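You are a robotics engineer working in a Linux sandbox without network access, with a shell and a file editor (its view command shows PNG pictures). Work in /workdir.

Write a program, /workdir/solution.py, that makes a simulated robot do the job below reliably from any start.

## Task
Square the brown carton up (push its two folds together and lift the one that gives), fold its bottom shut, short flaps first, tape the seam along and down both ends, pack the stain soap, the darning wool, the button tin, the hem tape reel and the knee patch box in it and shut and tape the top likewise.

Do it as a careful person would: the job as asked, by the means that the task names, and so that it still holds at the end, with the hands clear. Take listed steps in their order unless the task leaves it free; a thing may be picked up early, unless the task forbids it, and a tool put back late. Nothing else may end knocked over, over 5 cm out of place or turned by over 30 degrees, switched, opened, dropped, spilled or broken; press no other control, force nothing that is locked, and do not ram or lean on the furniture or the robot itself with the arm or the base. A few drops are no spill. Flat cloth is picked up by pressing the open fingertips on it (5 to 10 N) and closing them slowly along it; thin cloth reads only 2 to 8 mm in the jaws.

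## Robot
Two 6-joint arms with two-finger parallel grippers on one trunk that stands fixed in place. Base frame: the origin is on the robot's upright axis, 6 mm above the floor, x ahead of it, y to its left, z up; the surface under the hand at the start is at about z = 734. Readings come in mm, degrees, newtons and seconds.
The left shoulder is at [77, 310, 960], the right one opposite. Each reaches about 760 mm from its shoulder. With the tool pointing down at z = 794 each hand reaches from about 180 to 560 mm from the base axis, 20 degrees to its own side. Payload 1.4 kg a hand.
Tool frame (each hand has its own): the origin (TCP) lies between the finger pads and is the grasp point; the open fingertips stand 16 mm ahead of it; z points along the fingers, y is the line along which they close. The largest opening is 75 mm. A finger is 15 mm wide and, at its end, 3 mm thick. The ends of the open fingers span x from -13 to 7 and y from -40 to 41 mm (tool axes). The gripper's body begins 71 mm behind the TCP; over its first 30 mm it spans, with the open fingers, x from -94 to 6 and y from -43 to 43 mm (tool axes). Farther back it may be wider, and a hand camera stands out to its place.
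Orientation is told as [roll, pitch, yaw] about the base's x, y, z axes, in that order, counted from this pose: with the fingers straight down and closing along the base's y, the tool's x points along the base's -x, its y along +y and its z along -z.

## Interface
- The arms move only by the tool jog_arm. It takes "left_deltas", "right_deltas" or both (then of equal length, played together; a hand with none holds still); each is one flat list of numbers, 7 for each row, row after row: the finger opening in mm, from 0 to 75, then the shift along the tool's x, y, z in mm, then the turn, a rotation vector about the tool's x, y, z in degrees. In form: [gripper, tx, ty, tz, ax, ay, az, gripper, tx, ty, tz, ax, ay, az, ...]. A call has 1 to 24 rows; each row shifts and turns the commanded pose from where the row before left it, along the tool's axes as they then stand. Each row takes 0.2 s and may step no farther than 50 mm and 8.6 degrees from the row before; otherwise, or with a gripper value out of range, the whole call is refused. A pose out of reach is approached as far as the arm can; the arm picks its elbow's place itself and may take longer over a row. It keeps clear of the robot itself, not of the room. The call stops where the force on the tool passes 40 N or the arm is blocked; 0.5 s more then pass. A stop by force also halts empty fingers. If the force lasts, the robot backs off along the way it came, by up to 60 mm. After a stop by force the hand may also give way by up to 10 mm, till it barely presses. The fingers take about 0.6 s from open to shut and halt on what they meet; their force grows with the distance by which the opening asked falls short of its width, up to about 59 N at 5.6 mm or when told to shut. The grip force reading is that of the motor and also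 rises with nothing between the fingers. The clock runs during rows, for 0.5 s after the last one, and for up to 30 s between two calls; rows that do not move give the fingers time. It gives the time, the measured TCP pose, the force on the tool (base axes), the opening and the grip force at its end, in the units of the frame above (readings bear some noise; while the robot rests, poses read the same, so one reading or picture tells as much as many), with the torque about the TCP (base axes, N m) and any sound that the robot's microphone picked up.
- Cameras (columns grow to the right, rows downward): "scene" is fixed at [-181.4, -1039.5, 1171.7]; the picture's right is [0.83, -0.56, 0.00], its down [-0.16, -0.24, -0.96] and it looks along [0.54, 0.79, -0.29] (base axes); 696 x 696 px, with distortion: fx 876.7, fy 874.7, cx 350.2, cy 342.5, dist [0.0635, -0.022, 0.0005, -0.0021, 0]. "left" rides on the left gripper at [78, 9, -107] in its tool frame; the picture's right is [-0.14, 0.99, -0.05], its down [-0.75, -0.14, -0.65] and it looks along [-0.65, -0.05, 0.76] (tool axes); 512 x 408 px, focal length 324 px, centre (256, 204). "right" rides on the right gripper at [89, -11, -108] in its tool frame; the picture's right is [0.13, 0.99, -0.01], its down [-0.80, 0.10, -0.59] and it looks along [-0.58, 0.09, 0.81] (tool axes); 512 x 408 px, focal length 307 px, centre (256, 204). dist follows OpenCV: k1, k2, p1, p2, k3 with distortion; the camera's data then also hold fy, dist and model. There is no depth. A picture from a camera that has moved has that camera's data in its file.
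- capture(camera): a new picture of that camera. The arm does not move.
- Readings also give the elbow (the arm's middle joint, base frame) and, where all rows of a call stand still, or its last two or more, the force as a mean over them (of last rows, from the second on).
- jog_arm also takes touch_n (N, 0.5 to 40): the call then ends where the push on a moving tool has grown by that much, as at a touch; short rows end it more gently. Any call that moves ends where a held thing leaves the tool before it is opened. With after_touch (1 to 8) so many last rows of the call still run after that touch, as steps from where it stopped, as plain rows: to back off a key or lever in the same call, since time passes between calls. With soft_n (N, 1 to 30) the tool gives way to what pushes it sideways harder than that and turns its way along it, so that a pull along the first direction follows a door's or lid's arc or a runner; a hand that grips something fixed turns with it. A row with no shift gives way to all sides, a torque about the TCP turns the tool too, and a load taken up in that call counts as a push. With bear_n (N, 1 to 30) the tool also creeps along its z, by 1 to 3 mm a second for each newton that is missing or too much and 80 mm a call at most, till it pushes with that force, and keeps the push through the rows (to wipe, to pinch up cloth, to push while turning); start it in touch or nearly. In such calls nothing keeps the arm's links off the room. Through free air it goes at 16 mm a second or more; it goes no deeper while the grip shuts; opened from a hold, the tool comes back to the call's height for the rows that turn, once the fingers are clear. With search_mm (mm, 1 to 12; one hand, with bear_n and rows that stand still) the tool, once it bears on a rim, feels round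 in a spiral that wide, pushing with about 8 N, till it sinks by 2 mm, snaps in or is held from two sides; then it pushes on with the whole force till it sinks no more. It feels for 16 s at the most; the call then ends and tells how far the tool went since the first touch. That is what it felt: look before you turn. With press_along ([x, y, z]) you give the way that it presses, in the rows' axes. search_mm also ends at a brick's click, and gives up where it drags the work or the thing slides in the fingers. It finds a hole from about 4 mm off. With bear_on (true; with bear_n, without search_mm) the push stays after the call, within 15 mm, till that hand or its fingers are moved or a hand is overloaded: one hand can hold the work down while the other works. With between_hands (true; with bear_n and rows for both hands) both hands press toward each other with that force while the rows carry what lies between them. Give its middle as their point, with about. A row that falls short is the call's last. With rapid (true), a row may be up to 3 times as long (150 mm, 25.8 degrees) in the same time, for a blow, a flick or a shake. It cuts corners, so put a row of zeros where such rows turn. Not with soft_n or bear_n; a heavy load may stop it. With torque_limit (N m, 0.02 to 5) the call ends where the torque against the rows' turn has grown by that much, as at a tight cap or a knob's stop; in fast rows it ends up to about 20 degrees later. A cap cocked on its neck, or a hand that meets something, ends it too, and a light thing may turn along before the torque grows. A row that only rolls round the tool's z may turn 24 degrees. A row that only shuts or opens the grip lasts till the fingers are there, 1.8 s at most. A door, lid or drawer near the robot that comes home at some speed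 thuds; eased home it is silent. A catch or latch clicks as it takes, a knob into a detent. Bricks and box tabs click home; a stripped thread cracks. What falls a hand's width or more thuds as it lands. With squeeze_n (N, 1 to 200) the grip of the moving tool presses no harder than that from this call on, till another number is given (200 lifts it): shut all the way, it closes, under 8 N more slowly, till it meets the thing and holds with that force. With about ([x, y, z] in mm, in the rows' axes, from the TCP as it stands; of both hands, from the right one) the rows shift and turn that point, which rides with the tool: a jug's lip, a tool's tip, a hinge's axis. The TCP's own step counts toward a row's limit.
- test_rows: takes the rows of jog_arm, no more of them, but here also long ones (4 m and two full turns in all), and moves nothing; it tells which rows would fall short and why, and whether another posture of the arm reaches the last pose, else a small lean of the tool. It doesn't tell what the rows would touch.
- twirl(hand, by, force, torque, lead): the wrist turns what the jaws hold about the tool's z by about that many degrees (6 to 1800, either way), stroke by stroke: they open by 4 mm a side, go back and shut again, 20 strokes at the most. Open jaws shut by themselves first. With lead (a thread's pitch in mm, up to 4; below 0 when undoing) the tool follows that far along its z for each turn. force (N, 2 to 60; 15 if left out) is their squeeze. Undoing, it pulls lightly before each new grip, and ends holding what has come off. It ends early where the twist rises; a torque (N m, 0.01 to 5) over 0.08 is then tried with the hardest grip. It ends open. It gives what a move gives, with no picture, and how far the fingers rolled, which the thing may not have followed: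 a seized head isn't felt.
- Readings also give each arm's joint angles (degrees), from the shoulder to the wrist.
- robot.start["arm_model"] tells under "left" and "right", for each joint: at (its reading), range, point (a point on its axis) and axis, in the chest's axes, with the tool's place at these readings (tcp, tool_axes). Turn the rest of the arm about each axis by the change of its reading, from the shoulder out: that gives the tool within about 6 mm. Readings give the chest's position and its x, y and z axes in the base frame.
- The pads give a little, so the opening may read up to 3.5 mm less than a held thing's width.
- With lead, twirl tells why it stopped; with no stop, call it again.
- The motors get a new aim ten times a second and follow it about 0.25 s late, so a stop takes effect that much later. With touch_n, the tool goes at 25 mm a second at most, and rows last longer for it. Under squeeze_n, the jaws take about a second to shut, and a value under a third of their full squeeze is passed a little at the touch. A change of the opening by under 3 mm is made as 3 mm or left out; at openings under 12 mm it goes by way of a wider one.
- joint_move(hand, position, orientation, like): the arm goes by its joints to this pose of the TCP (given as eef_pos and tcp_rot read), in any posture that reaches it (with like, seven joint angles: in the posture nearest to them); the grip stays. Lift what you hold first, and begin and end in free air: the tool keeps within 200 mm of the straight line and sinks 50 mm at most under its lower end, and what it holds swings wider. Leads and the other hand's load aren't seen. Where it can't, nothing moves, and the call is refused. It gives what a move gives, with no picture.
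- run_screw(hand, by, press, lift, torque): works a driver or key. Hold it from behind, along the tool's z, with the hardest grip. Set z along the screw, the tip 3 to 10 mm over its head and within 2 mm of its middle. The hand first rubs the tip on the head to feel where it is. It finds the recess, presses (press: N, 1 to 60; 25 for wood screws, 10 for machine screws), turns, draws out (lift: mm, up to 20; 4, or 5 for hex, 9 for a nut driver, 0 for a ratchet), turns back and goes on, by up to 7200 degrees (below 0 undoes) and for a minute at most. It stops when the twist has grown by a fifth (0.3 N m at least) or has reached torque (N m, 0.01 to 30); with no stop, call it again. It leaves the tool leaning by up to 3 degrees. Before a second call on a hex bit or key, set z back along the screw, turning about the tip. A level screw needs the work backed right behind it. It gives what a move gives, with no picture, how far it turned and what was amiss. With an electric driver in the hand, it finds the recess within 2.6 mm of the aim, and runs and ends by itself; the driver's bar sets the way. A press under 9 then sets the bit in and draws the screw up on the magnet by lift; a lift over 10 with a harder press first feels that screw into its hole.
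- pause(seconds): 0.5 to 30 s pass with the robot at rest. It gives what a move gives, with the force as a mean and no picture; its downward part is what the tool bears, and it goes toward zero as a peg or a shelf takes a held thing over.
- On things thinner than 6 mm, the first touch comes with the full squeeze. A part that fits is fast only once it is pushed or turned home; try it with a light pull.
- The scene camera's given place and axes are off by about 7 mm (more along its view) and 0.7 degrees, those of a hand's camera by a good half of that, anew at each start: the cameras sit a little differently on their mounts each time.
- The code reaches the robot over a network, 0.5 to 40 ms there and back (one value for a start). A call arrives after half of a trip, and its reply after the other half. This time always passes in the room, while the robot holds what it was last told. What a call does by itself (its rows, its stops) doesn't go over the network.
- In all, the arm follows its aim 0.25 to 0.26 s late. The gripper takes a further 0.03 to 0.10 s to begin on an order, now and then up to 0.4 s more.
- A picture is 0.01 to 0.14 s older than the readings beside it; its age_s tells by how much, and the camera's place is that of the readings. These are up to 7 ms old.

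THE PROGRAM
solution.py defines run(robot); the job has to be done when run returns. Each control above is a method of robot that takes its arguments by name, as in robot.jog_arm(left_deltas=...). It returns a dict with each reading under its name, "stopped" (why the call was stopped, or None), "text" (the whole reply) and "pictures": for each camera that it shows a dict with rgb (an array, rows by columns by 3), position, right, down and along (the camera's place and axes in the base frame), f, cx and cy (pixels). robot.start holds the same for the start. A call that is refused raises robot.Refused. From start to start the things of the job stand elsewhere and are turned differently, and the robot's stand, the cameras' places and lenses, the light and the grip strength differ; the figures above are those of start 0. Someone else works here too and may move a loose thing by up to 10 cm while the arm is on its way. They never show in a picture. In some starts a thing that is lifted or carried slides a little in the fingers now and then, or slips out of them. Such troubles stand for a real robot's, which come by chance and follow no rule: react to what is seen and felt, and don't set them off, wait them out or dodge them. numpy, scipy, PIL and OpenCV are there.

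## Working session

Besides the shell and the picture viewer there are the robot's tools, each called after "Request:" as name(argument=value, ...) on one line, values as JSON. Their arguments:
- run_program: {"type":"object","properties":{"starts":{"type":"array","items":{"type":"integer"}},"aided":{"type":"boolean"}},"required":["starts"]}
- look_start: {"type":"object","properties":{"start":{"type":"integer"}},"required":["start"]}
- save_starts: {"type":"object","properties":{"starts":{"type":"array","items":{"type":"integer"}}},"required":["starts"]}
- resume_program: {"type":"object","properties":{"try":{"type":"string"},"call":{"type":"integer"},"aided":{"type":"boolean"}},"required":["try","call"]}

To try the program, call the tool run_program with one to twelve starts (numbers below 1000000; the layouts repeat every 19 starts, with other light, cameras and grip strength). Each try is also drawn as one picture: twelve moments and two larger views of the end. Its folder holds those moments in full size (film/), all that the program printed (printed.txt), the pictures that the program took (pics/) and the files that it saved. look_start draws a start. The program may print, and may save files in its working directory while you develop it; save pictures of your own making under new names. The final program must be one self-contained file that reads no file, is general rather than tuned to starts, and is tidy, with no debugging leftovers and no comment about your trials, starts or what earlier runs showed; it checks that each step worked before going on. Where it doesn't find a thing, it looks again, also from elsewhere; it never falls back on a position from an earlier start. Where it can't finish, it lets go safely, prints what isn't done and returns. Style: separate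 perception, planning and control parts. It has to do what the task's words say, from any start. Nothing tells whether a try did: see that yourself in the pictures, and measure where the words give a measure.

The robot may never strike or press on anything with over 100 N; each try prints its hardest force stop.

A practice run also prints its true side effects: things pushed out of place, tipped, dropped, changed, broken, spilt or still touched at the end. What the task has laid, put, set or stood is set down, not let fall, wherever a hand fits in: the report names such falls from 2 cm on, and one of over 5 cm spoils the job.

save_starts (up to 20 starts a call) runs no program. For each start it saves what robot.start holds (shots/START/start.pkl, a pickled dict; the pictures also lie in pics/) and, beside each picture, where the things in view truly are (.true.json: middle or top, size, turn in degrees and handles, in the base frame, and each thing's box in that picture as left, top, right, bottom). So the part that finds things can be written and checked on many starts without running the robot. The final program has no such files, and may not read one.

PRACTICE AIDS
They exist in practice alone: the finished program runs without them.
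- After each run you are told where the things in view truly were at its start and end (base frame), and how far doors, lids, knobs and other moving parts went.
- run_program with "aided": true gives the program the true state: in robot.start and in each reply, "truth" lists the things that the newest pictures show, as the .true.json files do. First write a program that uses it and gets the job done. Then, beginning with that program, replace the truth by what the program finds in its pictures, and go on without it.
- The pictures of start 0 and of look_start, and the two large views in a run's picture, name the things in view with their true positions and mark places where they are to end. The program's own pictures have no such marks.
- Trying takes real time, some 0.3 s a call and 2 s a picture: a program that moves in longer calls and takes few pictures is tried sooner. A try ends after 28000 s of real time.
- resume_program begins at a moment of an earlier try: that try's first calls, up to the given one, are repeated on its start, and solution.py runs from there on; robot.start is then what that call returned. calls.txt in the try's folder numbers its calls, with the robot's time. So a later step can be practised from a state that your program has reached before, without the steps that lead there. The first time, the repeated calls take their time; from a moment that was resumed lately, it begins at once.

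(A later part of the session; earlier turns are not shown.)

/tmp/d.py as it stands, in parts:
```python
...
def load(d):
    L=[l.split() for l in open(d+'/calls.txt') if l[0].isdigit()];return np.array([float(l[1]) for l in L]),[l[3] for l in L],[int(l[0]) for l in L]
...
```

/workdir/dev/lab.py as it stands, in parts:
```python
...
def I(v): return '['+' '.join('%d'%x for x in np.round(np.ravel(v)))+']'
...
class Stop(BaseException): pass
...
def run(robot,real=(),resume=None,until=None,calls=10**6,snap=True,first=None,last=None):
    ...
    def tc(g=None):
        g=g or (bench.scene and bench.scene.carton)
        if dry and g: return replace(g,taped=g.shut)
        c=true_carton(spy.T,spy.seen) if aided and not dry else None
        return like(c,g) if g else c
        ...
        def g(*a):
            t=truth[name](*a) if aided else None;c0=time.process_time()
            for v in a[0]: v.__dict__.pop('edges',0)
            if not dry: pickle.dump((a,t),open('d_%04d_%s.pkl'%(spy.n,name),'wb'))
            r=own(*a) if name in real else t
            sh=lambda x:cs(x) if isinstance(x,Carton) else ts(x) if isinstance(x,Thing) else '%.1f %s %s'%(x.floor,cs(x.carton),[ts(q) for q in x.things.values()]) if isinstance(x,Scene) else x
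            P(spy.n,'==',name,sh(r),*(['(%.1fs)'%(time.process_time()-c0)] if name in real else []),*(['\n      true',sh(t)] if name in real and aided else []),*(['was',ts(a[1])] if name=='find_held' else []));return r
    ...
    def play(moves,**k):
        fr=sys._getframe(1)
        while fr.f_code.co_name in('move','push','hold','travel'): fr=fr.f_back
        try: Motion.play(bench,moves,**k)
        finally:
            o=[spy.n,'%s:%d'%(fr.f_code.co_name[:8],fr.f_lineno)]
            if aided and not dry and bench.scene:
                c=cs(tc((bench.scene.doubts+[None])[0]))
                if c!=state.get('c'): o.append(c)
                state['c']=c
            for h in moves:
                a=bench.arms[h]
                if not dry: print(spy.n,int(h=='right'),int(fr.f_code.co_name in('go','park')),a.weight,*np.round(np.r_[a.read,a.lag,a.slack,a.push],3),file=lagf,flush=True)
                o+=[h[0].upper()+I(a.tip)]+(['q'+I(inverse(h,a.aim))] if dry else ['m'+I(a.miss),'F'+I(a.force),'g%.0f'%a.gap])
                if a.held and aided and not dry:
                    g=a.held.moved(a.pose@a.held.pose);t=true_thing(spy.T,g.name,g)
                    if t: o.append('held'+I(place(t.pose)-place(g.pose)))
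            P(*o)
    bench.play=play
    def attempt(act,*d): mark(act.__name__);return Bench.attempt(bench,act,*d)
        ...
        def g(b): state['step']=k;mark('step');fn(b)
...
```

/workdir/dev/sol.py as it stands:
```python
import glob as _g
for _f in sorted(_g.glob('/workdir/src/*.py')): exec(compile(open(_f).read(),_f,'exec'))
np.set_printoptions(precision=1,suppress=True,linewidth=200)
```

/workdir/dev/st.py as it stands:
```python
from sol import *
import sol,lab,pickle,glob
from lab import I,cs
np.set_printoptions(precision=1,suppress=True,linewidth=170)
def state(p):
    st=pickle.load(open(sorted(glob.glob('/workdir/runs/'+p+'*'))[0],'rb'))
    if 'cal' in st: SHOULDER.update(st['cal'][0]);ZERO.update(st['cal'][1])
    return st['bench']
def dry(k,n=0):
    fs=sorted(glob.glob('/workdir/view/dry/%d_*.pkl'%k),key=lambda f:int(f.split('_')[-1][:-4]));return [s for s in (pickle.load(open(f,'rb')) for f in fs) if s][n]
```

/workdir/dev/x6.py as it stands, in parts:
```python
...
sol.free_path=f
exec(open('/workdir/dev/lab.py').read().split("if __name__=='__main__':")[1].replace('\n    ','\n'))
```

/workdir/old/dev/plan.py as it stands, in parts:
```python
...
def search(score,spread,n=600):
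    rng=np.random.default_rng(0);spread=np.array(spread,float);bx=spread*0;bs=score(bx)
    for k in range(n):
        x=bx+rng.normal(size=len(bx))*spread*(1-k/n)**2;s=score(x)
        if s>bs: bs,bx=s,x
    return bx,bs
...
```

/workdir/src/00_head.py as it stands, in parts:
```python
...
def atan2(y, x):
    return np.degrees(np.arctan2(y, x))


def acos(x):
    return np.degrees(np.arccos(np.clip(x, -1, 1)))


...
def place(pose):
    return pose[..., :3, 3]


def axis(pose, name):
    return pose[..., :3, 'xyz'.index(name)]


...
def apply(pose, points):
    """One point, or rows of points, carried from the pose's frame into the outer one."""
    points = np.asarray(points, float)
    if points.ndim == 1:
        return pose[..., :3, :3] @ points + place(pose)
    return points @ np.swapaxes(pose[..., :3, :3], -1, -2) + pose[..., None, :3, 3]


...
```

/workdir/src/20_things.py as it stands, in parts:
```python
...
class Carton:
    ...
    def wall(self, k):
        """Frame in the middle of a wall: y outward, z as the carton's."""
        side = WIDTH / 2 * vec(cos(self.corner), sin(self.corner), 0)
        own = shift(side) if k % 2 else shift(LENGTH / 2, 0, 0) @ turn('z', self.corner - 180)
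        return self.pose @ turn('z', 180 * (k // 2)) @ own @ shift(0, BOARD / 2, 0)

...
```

View /workdir/view/a.png

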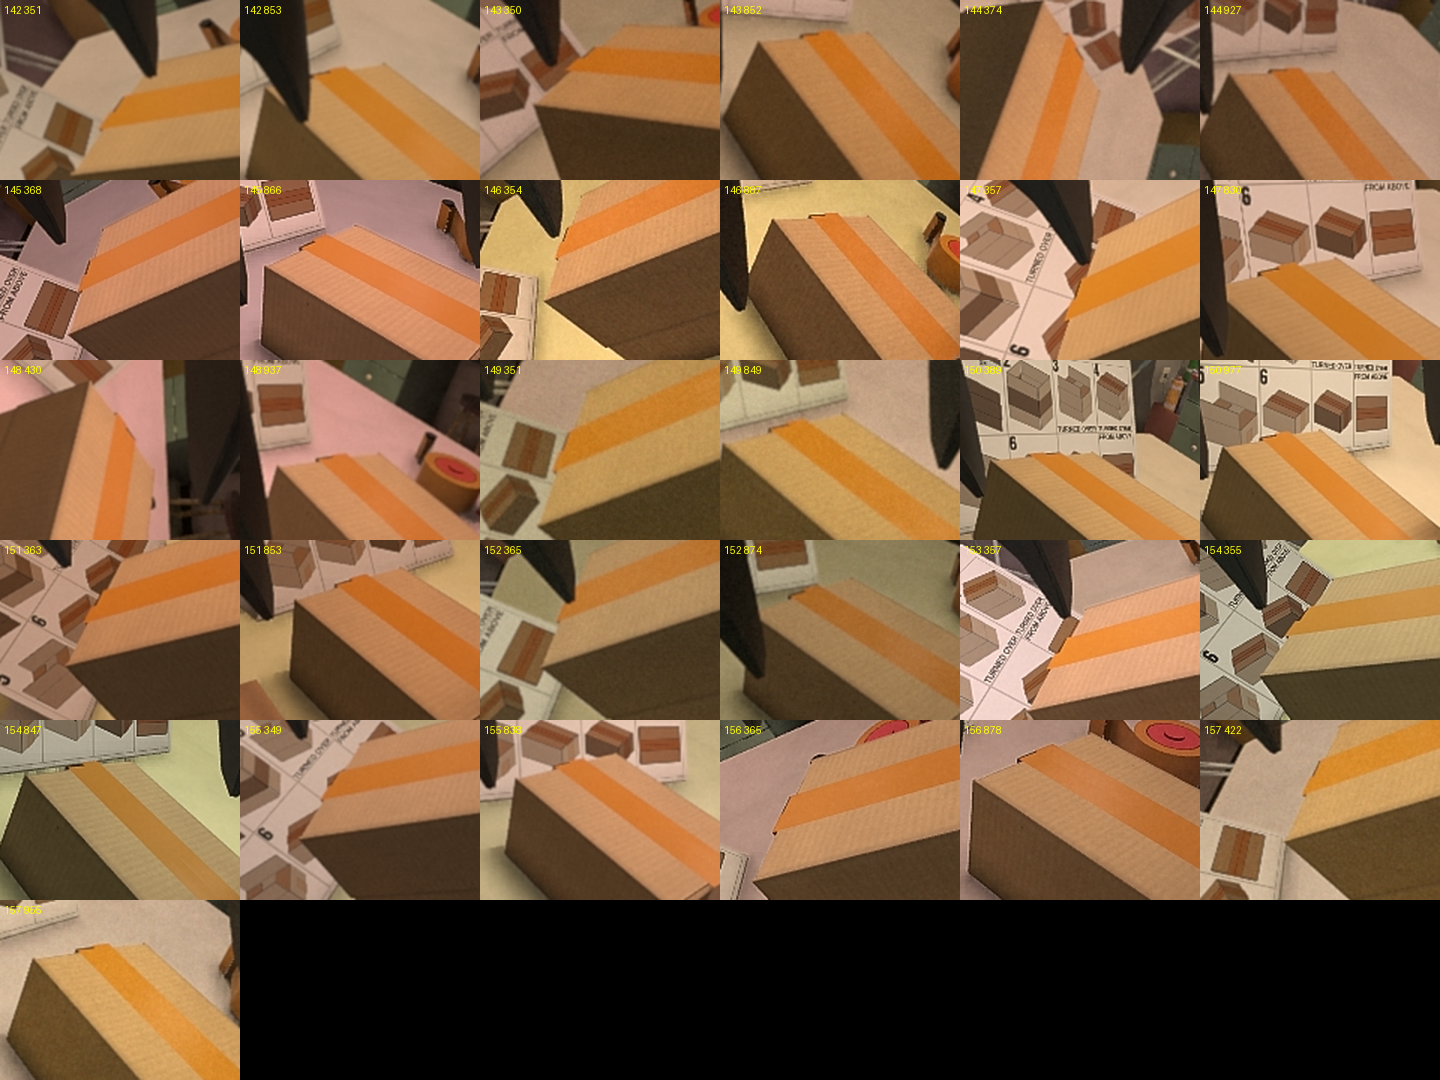

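```bash
cd /workdir && cat > dev/skews.py <<'E'
from st import *
import sys,re
for d in sorted(sum((glob.glob('/workdir/runs/%s'%p) for p in sys.argv[1].split(',')),[])):
    L=open(d+'/log.txt').read().split('\n');c=None
    for f in sorted(glob.glob(d+'/d_*')):
        if 'still_there' in f or 'find_carton' in f: prev=f if 'find_carton' in f else prev if c else None;c=1
        if 'find_held' not in f: continue
        (v,g),t=pickle.load(open(f,'rb'))
        n=int(f.split('d_')[1][:4])
        if g.name!=GUN or not any(l.startswith('%d roll_alo'%(n+k)) for l in L for k in (1,2)): continue
        C=pickle.load(open(prev,'rb'))[1];W=C.wall(max(SHORT,key=lambda k:C.wall(k)[0,3]))
        a=lambda P,w:90-acos(axis(P,'z')@w)
        rips=''.join('*' if any(l.startswith('  # %d '%k) and 'rip' in l for l in L) else '.' for k in range(n+1,n+16))
        F=[re.search(r'F\[(\S+)',l)[1] for l in L for k in range(n+3,n+8) if l.startswith('%d roll_alo'%k)]
        print(d[-12:],n,'to wall true %.1f believed %.1f | to seam %.1f | roll %.1f'%(a(t.pose,axis(W,'y')),a(g.pose,axis(W,'y')),a(t.pose,-axis(C.lid,'x')),a(t.pose,Z)),rips,*F)
E
dev/py dev/skews.py '081*,083*'
```

```text
081_start134 313 to wall true 3.6 believed 2.6 | to seam 1.0 | roll -3.0 ....**....*..*. -6 -5 -5 -4 -4
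081_start134 832 to wall true -1.4 believed -3.3 | to seam 1.2 | roll -2.0 ...**.....*.... -6 -5 -4 -4 -4
081_start135 303 to wall true 0.5 believed 1.1 | to seam -0.5 | roll -3.1 ....**....*..*. -5 -5 -5 -4 -3
081_start135 787 to wall true -0.2 believed -0.7 | to seam 1.1 | roll -2.0 ...*.*....*..*. -6 -5 -5 -4 -3
081_start136 326 to wall true 2.6 believed 2.0 | to seam 0.2 | roll -2.0 ....*.....*..*. -5 -5 -4 -4 -4
081_start136 810 to wall true -1.3 believed -2.6 | to seam 1.3 | roll -2.1 ...*.*....*..*. -6 -4 -5 -4 -4
081_start137 303 to wall true 1.3 believed 1.1 | to seam -0.1 | roll -1.0 ....**....*..*. -6 -5 -5 -4 -4
081_start137 824 to wall true -1.2 believed -2.0 | to seam 0.5 | roll -1.0 ...*.*....*..*. -6 -6 -5 -5 -5
081_start138 320 to wall true 2.1 believed 2.9 | to seam -0.5 | roll -2.0 ....**....*.*.. -6 -5 -5 -5 -4
081_start138 829 to wall true -3.1 believed -2.1 | to seam -0.6 | roll -2.0 ...*.*....*..*. -5 -4 -4 -3 -4
081_start139 303 to wall true 2.3 believed 2.8 | to seam -0.3 | roll -1.1 ....**....*.... -5 -4 -4 -3 -3
081_start139 817 to wall true -1.9 believed -1.7 | to seam 0.5 | roll -1.0 ...*.**...*..*. -4 -3 -4 -3 -3
081_start140 318 to wall true 3.3 believed 2.3 | to seam 0.7 | roll -4.0 ....*.*...*..*. -5 -4 -4 -4 -3
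081_start140 881 to wall true -1.5 believed -2.9 | to seam 1.0 | roll -3.0 ...*.*....*..*. -5 -4 -5 -4 -4
081_start141 314 to wall true 4.0 believed 2.8 | to seam 1.5 | roll -1.1 ....*.*...*..*. -5 -4 -4 -4 -3
081_start141 844 to wall true -1.5 believed -1.6 | to seam 1.0 | roll -1.0 ...**.....*..*. -5 -4 -4 -4 -3
083_start144 321 to wall true 3.0 believed 0.5 | to seam 0.5 | roll -5.1 ............... -5 -5 -4 -5 -4
083_start144 825 to wall true -1.9 believed -1.8 | to seam 0.5 | roll -1.0 ...*.**...*..*. -5 -3 -3 -2 -3
083_start148 325 to wall true 1.1 believed 0.1 | to seam -1.5 | roll -5.0 ..........*..*. -5 -4 -4 -3 -3
083_start148 896 to wall true -1.2 believed -2.6 | to seam 1.3 | roll -3.0 ...*.*....*.... -4 -4 -4 -3 -3
```

```bash
cd /workdir && grep -n "MARK.*tape_the" runs/083_start144/log.txt; grep -A1 "^321 == " runs/083_start144/log.txt; cat dev/y1.py dev/farlook.py; python3 - <<'E'
s=open('dev/lab.py').read()
s=s.replace("""                    if t: o.append('held'+I(place(t.pose)-place(g.pose)))""","""                    if t: o.append('held'+I(place(t.pose)-place(g.pose)))
                    if t and fr.f_code.co_name=='roll_along':
                        G=inv(tc().lid)@t.pose;o.append('T%s lean %.0f yaw %.0f roll %.0f'%(I(apply(G,ROLLER)),atan2(-G[0,0],-G[2,0]),90-acos(G[0,2]),90-acos(G[2,2])))""")
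open('dev/lab.py','w').write(s)
E
cat > dev/y1.py <<'E'
b.attempt(tape_the_seam);raise Stop
E
dev/use "real='all',first='y1.py',resume='083_start144'"
```

```text
264:MARK 298 tape_the_seam sim 654 real 718
797:MARK 803 tape_the_seam sim 1711 real 2108
321 == find_held None (0.4s) 
      true [591 -197 1058] y10 was [593 -198 1054] y-3
import sol
sol.ROUND_CORNER[1:3]=[Roll(-120, 24, 26, 0, 80),Roll(-120, 30, 26, 0, 80),Roll(-120, 36, 26, 0, 80), Roll(-103, 38, 28, 0, 45),Roll(-93, 27, 28, 0, 25)]
def stop(b): raise Stop
sol.put_back=lambda *a: stop(0)
import pickle
c=b.scene.carton
if c.taped:
    k=max(SHORT,key=lambda k:c.wall(k)[0,3]);vs=[]
    for h,az in (('left',38),('right',-45)):
        try: b.face(h,place(c.wall(k)),az,45,230);vs.append(b.view(h));b.park(h)
        except Trouble as t: P('farlook',t)
    pickle.dump((vs,c,k),open('far.pkl','wb'))
```

```bash
cd /workdir && sed -n '1,64p;107,200p' src/40_finding.py
```

```text
# ============================================================== perception: finding things

def palette_of(views, carton):
    """Each camera's white and its tint of the table, as told by the flat carton's colour."""
    palette = {}
    on_card = apply(carton.left_fold, list(product(range(30, 350, 20), range(-100, 101, 20), [10])))
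    beside = apply(carton.left_fold, list(product(range(30, 400, 10), (-160, -145, 145, 160), [0])))
    for hand in HANDS:
        card, table = (np.nanmedian([view.colours(spots) for view in views if view.hand == hand], (0, 1))
                       for spots in (on_card, beside))
        white = card * (1.13, 1.36, 1.83)
        palette[hand] = Light(white, tint_of(table / white))
    return palette


def find_flat(views, body, heights, reach, turns):
    """Find a flat body by its edges: roughly as seen from overhead at some heights, then exactly in the views."""
    match, top, found = Match(views, body), corners_of(body.blocks())[:, 2].max(), []
    for height in heights:
        overhead = Match([Overhead(views, height)], body)
        for peak in overhead.sweep(body.moved(shift(0, 0, height - top) @ body.pose), reach, 10, turns, 3):
            found.append(overhead.refine(partial(nudged, peak), (10, 10, .1, .1, .1, 5), (3, 2, 2)))
    body = match.refine(partial(nudged, match.best(found, 3)), (20, 20, 10, .5, .5, 8))
    return body if match.confirms(body) else None


def best_views(views, middle):
    """The views in the order of how much they show of the table about a point."""
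    spots = middle + list(product(range(-140, 141, 35), range(-100, 101, 25), [0]))
    return sorted(views, key=lambda view: -np.isfinite(view.colours(spots)).sum() * unit(place(view.pose) - middle)[2])


def find_scene(views):
    """The flat carton, the tray to its left with the goods on it, and the gun to its right; None if one is missing."""
    flat = Carton(np.eye(4)).lying(shift(470, 25, 0) @ turn('z', -90), 2)
    carton = find_flat(views, flat, TABLE_AT_MOST - vec(12, 21, 30), (150, 250), np.arange(-44, 45, 4))
    if not carton:
        return None
    floor, fold = carton.pose[2, 3] - flat.pose[2, 3], carton.left_fold[1, 3]
    tray = find_flat(views, Thing(TRAY, shift(460, fold + 160, 0)), [floor + 6], 130, np.arange(-90, 90, 4))
    if not tray:
        return None
    scene = Scene(floor, carton, {TRAY: tray}, palette_of(views, carton))
    for guess in [Thing(GUN, shift(460, fold - 520, 0))] + [Thing(name, tray.pose) for name in GOODS]:
        guess = scene.resting(guess)
        best = best_views(views, place(guess.pose))
        scene.things[guess.name] = find_thing(best[:5], scene, guess, 160) or find_thing(best[4:10], scene, guess, 160)
        if not scene.things[guess.name]:
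            return None
    return scene


def set_down(carton, floor):
    """The carton on the table, on the side that is nearest to facing it."""
    sides = [axis(carton.pose, 'z'), axis(carton.wall(0), 'y'), axis(carton.wall(1), 'y')]
    up = max((side * np.sign(side[2]) for side in sides), key=lambda side: side[2])
    carton = nudged(carton, np.r_[0 * Z, np.degrees(np.cross(up, Z))])
    return carton.moved(shift(0, 0, floor - corners_of(carton.blocks())[:, 2].min()) @ carton.pose)


def sheared(carton, corner):
    return carton.lying(carton.left_fold, corner) if carton.pose[2, 1] > .9 else replace(carton, corner=corner)


def find_thing(views, scene, guess, reach):
    """The thing within reach of where it was; a box may have been tipped over."""
    def fit(tipped):
        thing = scene.resting(replace(guess, tipped=tipped))
        match = Match(views, thing, None if browned else scene.palette, scene.screens(thing.name))
        if thing.name == GUN:
            peaks = match.sweep(thing, reach, 10, np.arange(-48, 49, 6), 4)
            peaks += map(thing.moved, peaks[0].pose @ shift(ROLL) @ turn('z', vec(-7, -3, 3, 7)) @ shift(-ROLL))
        else:
            peaks = match.sweep(thing, reach, 8, [0] if thing.round else np.arange(-90, 90, 12), 4)
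        thing = match.best([match.refine(partial(nudged, scene.resting(peak)), (10, 10, 1.5, .4, .4, 8))
                            for peak in [thing] + peaks])
        return thing if match.confirms(thing) else None

    browned = guess.shape[0].paint == 'white' and scene.holds(guess)        # by the glow of the walls
    may_tip = guess.name in GOODS and not guess.round and len(views) > 1
    return fit(guess.tipped) or (fit(not guess.tipped) if may_tip else None)


def find_held(views, guess):
    """Between the fingers, a thing can only slide and turn in the plane of the pads."""
    def slid(x):
        return guess.moved(guess.pose @ shift(guess.handle + x[..., :3]) @ turn('y', x[..., 3]) @ shift(-guess.handle))

    def fit(spread):
        first = best_of(lambda x: match.score(slid(x), 3) - 8 * ((x / spread)**2).sum(1), spread, 0, 4, 200)[0]
        return match.refine(lambda x: slid(first + x), (3, .8, 2.5, 2.5), (4, 3, 3, 2, 2))

    match = Match(views, guess)
    return next(filter(match.confirms, map(fit, ((6, 1.5, 5, 5), (18, 1.5, 8, 10)))), None)


NOTICED = 12        # a smaller shift may be no more than the cameras' own error


def apart(one, other):
    return norm((corners_of(one.blocks()) - corners_of(other.blocks()))[:, :2]).mean()


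def still_there(views, scene, body, carried=()):
    """The body where the pictures show it; None if they speak against its being about where it is believed to be."""
    match = Match(views, body, scene.palette, [*scene.screens(body.name), *carried])
    found = match.refine(partial(nudged, body), (6, 6, 2, .5, .5, 3), (9, 8, 7, 6, 5, 4, 3, 3))
    hit, length = np.ravel(match.tally(found, 3))[:2]
    return found if apart(found, body) < 2 * NOTICED and hit > .6 * length - 50 else None
```

Request:
resume_program(try="083_start144", call=298, aided=true)

```text
start 144: the program ran to its end; ended at 799 s after 80 calls; force stops 0; side effects: none; picture: runs/096_start144/film.png
truly, at the start (base frame, mm): brown carton middle [471.0, -161.0, 741.0], turned -97.0 degrees; stain soap middle [602.0, 121.0, 759.0], turned 18.0 degrees; brown carton inside top [426.0, -155.0, 817.0], turned -97.0 degrees; darning wool middle [381.0, 121.0, 765.0], turned -23.0 degrees; button tin middle [416.0, 40.0, 758.0], turned 132.0 degrees; hem tape reel middle [458.0, 134.0, 759.0], turned -48.0 degrees; knee patch box middle [514.0, 86.0, 756.0], turned 134.0 degrees; goods board middle [486.0, 107.0, 742.0], turned -69.0 degrees; brown carton left bottom flap middle [391.0, -115.0, 747.0], turned to 0.0 degrees (shut 90.0, open 0.0); brown carton front bottom flap middle [382.0, -150.0, 741.0], turned to 0.0 degrees (shut 90.0, open 0.0); brown carton back bottom flap middle [364.0, -298.0, 750.0], turned to 0.0 degrees (shut 90.0, open 0.0); brown carton left wall middle [475.0, -126.0, 747.0], turned to 2.0 degrees (shut 90.0, open 0.0); brown carton right bottom flap middle [363.0, -334.0, 743.0], turned to -0.0 degrees (shut 90.0, open 0.0); brown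 carton back wall middle [452.0, -309.0, 750.0], turned to 178.0 degrees (shut 90.0, open 0.0); brown carton right wall middle [447.0, -344.0, 743.0], turned to 2.0 degrees (shut 90.0, open 0.0); brown carton left top flap middle [559.0, -136.0, 747.0], turned to 0.0 degrees (shut 90.0, open 0.0)
truly, at the end (base frame, mm): brown carton middle [467.0, -120.0, 865.0], turned 178.0 degrees; stain soap middle [602.0, 123.0, 759.0], turned 17.0 degrees; brown carton inside top [465.0, -196.0, 910.0], turned 178.0 degrees; darning wool middle [382.0, 129.0, 765.0], turned -24.0 degrees; button tin middle [414.0, 48.0, 758.0], turned 130.0 degrees; hem tape reel middle [459.0, 140.0, 759.0], turned -49.0 degrees; knee patch box middle [513.0, 91.0, 756.0], turned 132.0 degrees; brown carton right bottom flap middle [389.0, -196.0, 911.0], turned to 91.2 degrees (shut 90.0, open 0.0); brown carton back bottom flap middle [458.0, -235.0, 916.0], turned to 90.3 degrees (shut 90.0, open 0.0); brown carton right wall middle [350.0, -193.0, 865.0], turned to 87.5 degrees (shut 90.0, open 0.0); brown carton back wall middle [457.0, -273.0, 865.0], turned to 92.5 degrees (shut 90.0, open 0.0); brown carton front bottom flap middle [466.0, -158.0, 916.0], turned to 90.4 degrees (shut 90.0, open 0.0); brown carton left bottom flap middle [536.0, -197.0, 911.0], turned to 92.2 degrees (shut 90.0, open 0.0); brown carton right top flap middle [350.0, -193.0, 780.0], turned to -0.0 degrees (shut 90.0, open 0.0); brown carton back top flap middle [457.0, -272.0, 777.0], turned to 1.4 degrees (shut 90.0, open 0.0); brown carton left wall middle [574.0, -199.0, 865.0], turned to 87.5 degrees (shut 90.0, open 0.0)
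truly, parts that move: brown carton left bottom flap turns from 90 (shut) to 0 (open) degrees: 0 at the start, 0 to 154 on the way, 92.2 at the end; brown carton front bottom flap turns from 90 (shut) to 0 (open) degrees: 0 at the start, -3.5 to 90.4 on the way, 90.4 at the end; brown carton back bottom flap turns from 90 (shut) to 0 (open) degrees: 0 at the start, -11.1 to 90.4 on the way, 90.3 at the end; brown carton left wall turns from 90 (shut) to 0 (open) degrees: 2 at the start, 2 to 135 on the way, 87.5 at the end; brown carton right bottom flap turns from 90 (shut) to 0 (open) degrees: -0 at the start, -0 to 152.2 on the way, 91.2 at the end; brown carton back wall turns from 90 (shut) to 0 (open) degrees: 178 at the start, 45 to 178 on the way, 92.5 at the end; brown carton right wall turns from 90 (shut) to 0 (open) degrees: 2 at the start, 2 to 135 on the way, 87.5 at the end; brown carton left top flap turns from 90 (shut) to 0 (open) degrees: 0 at the start, 0 to 0 on the way, 0 at the end
```

```bash
cd /workdir && grep "roll_alo\|heard\|find_held\|   true \[6" runs/096_start144/log.txt | sed 's/roll_alo:71 //; s/C\[.*u\[[^]]*\] //; s/R\[[^]]*\] //; s/g2[0-9] //' | cut -c1-120
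```

```text
321 == find_held [592 -197 1056] y7 (0.2s) 
322 m[4 -1 1] F[1 0 4] held[-1 1 3] T[-133 -6 -55] lean 18 yaw 1 roll -2
323 m[-3 0 -5] F[-1 0 4] held[0 1 2] T[-130 -3 -50] lean 20 yaw -1 roll -1
324 m[-2 -1 -4] F[-5 0 4] held[0 0 2] T[-132 -3 -49] lean 21 yaw -1 roll -1
325 m[0 -1 -9] F[-5 0 5] held[0 0 2] T[-129 -3 -39] lean 20 yaw -1 roll -1
  # 326 ['heard: rip']
326 m[2 -2 -7] F[-4 1 5] held[0 0 2] T[-127 -3 -30] lean 20 yaw -1 roll -1
327 m[3 -2 2] F[-4 1 5] held[-1 0 3] T[-127 -3 -27] lean 19 yaw -1 roll -1
  # 328 ['heard: rip']
328 m[3 -1 -3] F[-5 0 6] held[0 1 3] T[-128 -4 -12] lean 22 yaw -1 roll -1
329 m[-4 -1 0] F[0 0 6] held[0 0 3] T[-134 -4 1] lean 25 yaw 0 roll -1
330 m[0 1 -7] F[-1 0 6] held[0 1 4] T[-125 -2 28] lean 28 yaw -0 roll -1
331 m[15 -4 7] F[-1 0 5] held[-1 1 3] T[-92 -6 16] lean 26 yaw 1 roll -2
  # 332 ['heard: rip']
332 m[12 -9 -4] F[-1 0 0] held[-1 1 3] T[-89 -12 12] lean 29 yaw -0 roll -3
333 m[8 -9 -5] F[0 0 -6] held[-1 0 1] T[-90 -11 12] lean 30 yaw -0 roll -3
334 m[0 -7 -4] F[-1 -1 -7] held[-1 1 2] T[-87 -10 12] lean 33 yaw 0 roll -3
  # 335 ['heard: rip']
335 m[-1 -3 -5] F[-1 -1 -6] held[0 0 0] T[-75 -5 12] lean 35 yaw -0 roll -2
336 m[-1 -2 -4] F[0 -1 -6] held[-1 1 1] T[-74 -5 12] lean 35 yaw -0 roll -2
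  # 339 ['heard: rip']
  # 342 ['heard: rip']
342 m[-2 3 -4] F[-2 0 -6] held[-1 0 1] T[-60 1 11] lean 36 yaw 0 roll -1
  # 343 ['heard: rip']
343 m[0 2 -4] F[-3 -1 -5] held[0 1 0] T[-35 -1 11] lean 39 yaw 0 roll -1
  # 344 ['heard: rip']
344 m[-2 1 -4] F[-2 0 -6] held[0 0 -1] T[-7 -1 12] lean 42 yaw -0 roll -1
  # 345 ['heard: rip']
345 m[1 -1 -3] F[-3 0 -5] held[1 0 -1] T[25 -3 12] lean 44 yaw -0 roll -1
  # 346 ['heard: rip']
346 m[3 -4 -5] F[-2 0 -6] held[0 0 -3] T[58 -4 11] lean 46 yaw -1 roll -1
  # 347 ['heard: rip']
347 m[2 -5 -5] F[-2 -1 -6] held[1 0 -3] T[80 -5 12] lean 49 yaw -1 roll -1
  # 348 ['heard: rip']
348 m[1 -3 -3] F[-2 -1 -6] held[0 0 -3] T[96 -3 11] lean 50 yaw -0 roll -1
349 m[3 0 -3] F[1 2 -6] held[1 0 -3] T[102 -2 12] lean 51 yaw 0 roll -1
350 m[12 -8 4] F[2 2 0] held[1 1 -3] T[127 -11 4] lean 48 yaw -1 roll -3
351 m[11 -3 10] F[0 0 2] held[1 2 -3] T[141 -6 -10] lean 47 yaw -0 roll -2
352 m[4 4 8] F[1 1 1] held[2 2 -2] T[132 -1 -18] lean 50 yaw -0 roll -1
353 m[7 4 12] F[3 0 3] held[2 1 -1] T[126 1 -26] lean 49 yaw 0 roll -0
  # 354 ['heard: rip']
354 m[6 4 12] F[3 -1 5] held[2 1 -1] T[127 0 -30] lean 48 yaw 0 roll -1
  # 355 ['heard: rip']
355 m[6 5 13] F[2 -1 5] held[3 1 -1] T[126 0 -43] lean 48 yaw 0 roll -1
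356 m[6 4 11] F[2 -1 5] held[3 1 -2] T[127 0 -54] lean 47 yaw 0 roll -1
357 m[6 5 8] F[5 1 2] held[3 1 -2] T[127 3 -62] lean 46 yaw 1 roll 0
  # 358 ['heard: snap']
358 m[5 4 6] F[3 -1 5] held[2 0 -2] T[126 -2 -65] lean 40 yaw 1 roll 0
359 m[1 3 3] F[0 1 3] held[0 2 -5] T[143 -6 -63] lean 40 yaw 1 roll -1
360 m[1 -1 -1] F[2 3 0] held[-1 1 -4] T[146 -9 6] lean 42 yaw 0 roll -2
361 m[-1 -1 0] F[-1 -1 4] held[-1 1 -2] T[97 -7 55] lean 42 yaw -1 roll -1
366 == find_held [300 -189 1175] y-3 (0.2s) 
```

```bash
cd /workdir && ls && wc -l src/*
```

```text
dev
log.txt
old
pics
runs
shots
solution.py
src
start0
view
   173 src/00_head.py
   103 src/10_arm.py
   198 src/20_things.py
   158 src/30_cameras.py
   188 src/35_fitting.py
   151 src/40_finding.py
    73 src/50_paths.py
   582 src/55_plans.py
   217 src/70_control.py
   184 src/75_bench.py
   234 src/80_carton.py
   194 src/82_things.py
    95 src/90_job.py
  2550 total
```

```bash
cd /workdir && cat src/82_things*
```

```text
# ============================================================== control: taking and laying down

def steadying(arm):
    """The level push that makes up for what the tool lacks of its aim."""
    return at_most(arm.spring(arm.miss * (1 - Z)), 2) * (1 - Z)


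def take(bench, thing, pick):
    """Centre the open fingers over a thing by the hand's own camera, bring them down round it, grip and lift."""
    arm, closing = bench.arms[pick.hand], axis(pick.way[0], 'y') * (1 - Z)
    bench.go(arm.hand, pick.way[-1], pick.opening)
    off = place(bench.glance(thing, arm.hand).pose @ pick.grip) - place(thing.pose @ pick.grip)
    way = shift(.8 * closing * (closing @ off)) @ pick.way
    bench.move(arm.hand, way[-2:0:-1], pace=8, rest=1)
    bench.move(arm.hand, push=steadying(arm), rows=2)
    bench.move(arm.hand, way[0], pace=6, rest=1)
    bench.move(arm.hand, push=at_most(arm.push + arm.spring(arm.miss), 3), rows=2)
    if arm.miss[2] < -9 or norm(arm.miss[:2]) > 10:
        raise Trouble(f'the fingers did not get round the {thing.name}')
    bench.move(arm.hand, opening=0, push=0 * Z, rows=4, rest=4, squeeze_n=thing.squeeze)
    if abs(arm.gap - thing.width) > 7:
        bench.move(arm.hand, opening=pick.opening, rows=3)
        raise Trouble(f'the fingers missed the {thing.name}')
    arm.held = thing.moved(shift(place(inv(arm.pose) @ arm.aim) * (1 - Y)) @ inv(pick.grip))
    for share in (.5, 1):
        arm.weight = share * thing.weight
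        bench.move(arm.hand, between(*way[:2], share / 4), rows=2)
    bench.move(arm.hand, way[1:])


def lay_down(bench, arm, way, opening):
    """Follow the way backward till the held thing bears on what lies under it, let go and come out again."""
    bench.go(arm.hand, way[-1])
    bench.move(arm.hand, way[-2:0:-1], pace=8)
    steady = steadying(arm)
    bench.move(arm.hand, way[0], push=steady, pace=5)
    arm.weight = 0
    bench.move(arm.hand, push=steady - 3.5 * Z, rows=3, rest=1)
    if arm.miss[2] < -18:
        arm.weight = arm.held.weight
        bench.move(arm.hand, way[1:], push=0 * Z)
        raise Trouble(f'the {arm.held.name} met something on its way down')
    bench.scene.things[arm.held.name] = arm.held.moved(level(arm.load.pose))
    bench.move(arm.hand, shift(-arm.miss * Z) @ way[0], push=steady, rows=2)
    arm.held = None
    bench.move(arm.hand, opening=opening, rows=1, rest=4)
    bench.move(arm.hand, way[1:], push=0 * Z, pace=8)


def put_back(bench, arm):
    """Lay what a hand holds where it was taken from."""
    for _ in range(3):
        if arm.held:
            try:
                bench.check_grip(arm)
                lay_down(bench, arm, plan_putting_back(bench.scene, arm.hand, arm.held), wide_opening(arm.held))
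            except Trouble as trouble:
                print(f'Setback: {trouble}.')
                bench.back_off()


# ============================================================== control: taping

def roll_along(bench, skew, course, bias):
    """Lead the gun's roller along a course; the bias makes up for what drags it off its way."""
    right, lid = bench.right, bench.scene.carton.lid
    axes = lid[:3, :3]
    for roll in course:
        outward = Z if roll.up > 5 else X * np.sign(roll.along)
        drawing = 0 if roll.draw is None else 2.3 * vec(cos(roll.draw), 0, sin(roll.draw))
        bench.move('right', gun_at(lid, roll, skew) @ inv(right.held.pose),
                   push=axes @ (drawing - roll.press * outward) + bias, pace=5, rows=2)
        miss = axes.T @ right.miss
        if roll.press:
            miss -= outward * (miss @ outward)
        bias = at_most(.85 * bias + .6 * right.spring(axes @ miss), 3)
    return bias


def hold_the_long_flaps(bench):
    carton = bench.scene.carton
    tool, opening = plan_straddle(bench.scene)
    angles = np.linspace(min(carton.upper[1], carton.upper[3]), 90, 6)
    shut = carton.folded(range(4), 90)
    bench.approach(shut, left=(tool(angles[0], 25), min(opening(angles[0]) + 15, 75)))
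    bench.move('left', tool(angles[0]), pace=6)
    if norm(bench.left.miss) > 22:
        raise Trouble('the fingers did not get onto the long flaps')
    bench.move('left', tool(angles[1:]), opening(angles[1:]), fading(-Z, 3, 6, 9, 12, 14), pace=4, rows=3)
    bench.move('left', push=-19 * Z, rows=3)
    if bench.left.miss[2] < -30:
        raise Trouble('the long flaps do not lie flat')
    bench.scene.carton, bench.scene.doubts = shut, []


def draw_the_tape(bench):
    """Up the far end, along the seam and down the near end, while the left hand holds the flaps."""
    scene, left, right = bench.scene, bench.left, bench.right
    lid = scene.carton.lid
    bench.go('right', gun_at(lid, READY, plan_skew(scene, inv(right.held.pose))[0]) @ inv(right.held.pose))
    bench.check_grip(right)
    skew = plan_skew(scene, inv(right.held.pose))[0]
    right.point = apply(right.held.pose, ROLLER)
    bench.heard = ''
    bias = roll_along(bench, skew, UP_FAR_END + ROUND_CORNER, 0 * Z)
    if right.miss[2] > 14:      # the roller has slipped off the corner, so the carton stands nearer
        scene.carton = scene.carton.moved(shift(15 * axis(lid, 'x')) @ scene.carton.pose)
        bias = roll_along(bench, skew, ROUND_CORNER, 0 * Z)
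    bias = roll_along(bench, skew, ONTO_LID, bias)
    if 'snap' in bench.heard:
        raise Trouble('the tape parted too soon')
    bench.move('left', push=0 * Z, rows=3)
    bench.move('left', shift(15 * (Z + axis(lid, 'x') - axis(lid, 'y'))) @ left.aim, rows=3)
    bench.move('left', shift(18 * Z) @ beside_seam(lid), 0)
    bench.move('left', beside_seam(lid), pace=5)
    bench.move('left', push=-19 * Z, rows=4)
    bias = roll_along(bench, skew, ALONG_SEAM + DOWN_NEAR_END, bias)
    for roll in CUTTING:
        bias = roll_along(bench, skew, [roll], bias)
        if 'snap' in bench.heard:
            break
    roll_along(bench, skew, [roll._replace(along=142, press=0, draw=None), *AWAY], 0 * Z)
    if 'snap' not in bench.heard:
        raise Trouble('the tape was not heard to part')


def take_the_gun(bench):
    """Take it where it lies; it is to go back to its first place, unless someone has moved it from there."""
    scene, gun = bench.scene, bench.scene.things[GUN]
    if scene.gun_at_rest is None or apart(gun, scene.gun_at_rest) > 45:
        scene.gun_at_rest = gun
    way = plan_way_up(scene, 'right', gun, gun.pose @ GUN_GRIP)
    take(bench, gun, Pick('right', way, GUN_GRIP, wide_opening(gun)))
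    scene.things[GUN] = scene.gun_at_rest


def tape_the_seam(bench):
    """Hold the flaps down, take the gun, tape, and lay the gun back at its place."""
    scene = bench.scene
    hold_the_long_flaps(bench)
    try:
        bench.locate(GUN)
        bench.pursue(take_the_gun)
        draw_the_tape(bench)
    finally:
        scene.doubts = [scene.carton, scene.carton.folded(LONG, SPRUNG_BACK)]
        bench.back_off()
        put_back(bench, bench.right)


# ============================================================== control: packing

def fetch(bench, thing):
    """Take a thing with the right hand; where that would be a strain, have the left one pass it on instead."""
    scene, tilt = bench.scene, stowing_tilt(thing)
    pick = plan_pick(scene, 'right', thing, tilt)
    if pick and (not pick.strained or thing.name in scene.offered):
        take(bench, thing, pick)
    else:
        scene.offered.add(thing.name)
        pick, way = plan_handing_on(scene, thing, tilt)
        take(bench, thing, pick)
        lay_down(bench, bench.left, way, wide_opening(thing))


def stow(bench):
    """Lay what the right hand holds at its place in the carton."""
    scene, right, name = bench.scene, bench.right, bench.right.held.name
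    bench.go('right', plan_stowing(scene, right.held)[-1])
    bench.check_grip(right)
    scene.carton = set_down(bench.glance(scene.carton, 'right', within=18), scene.floor)
    lay_down(bench, right, plan_stowing(scene, right.held), right.held.width + 8)
    with suppress(Trouble):     # the walls may hide it, but it was felt to rest at its place
        bench.locate(name)


def pack(bench, name):
    """Bring one of the goods a step nearer to its place in the carton."""
    if bench.left.held:
        put_back(bench, bench.left)
    elif bench.right.held:
        stow(bench)
    elif not bench.scene.packed(bench.locate(name)):
        fetch(bench, bench.scene.things[name])


def take_stock(bench):
    """Find the carton anew, and the goods that lie outside it."""
    bench.watch()
    held = [arm.held.name for arm in bench.arms.values() if arm.held]
    for name in GOODS:
        if name not in held and not bench.scene.holds(bench.scene.things[name]):
            with suppress(Trouble):
                bench.locate(name)
```

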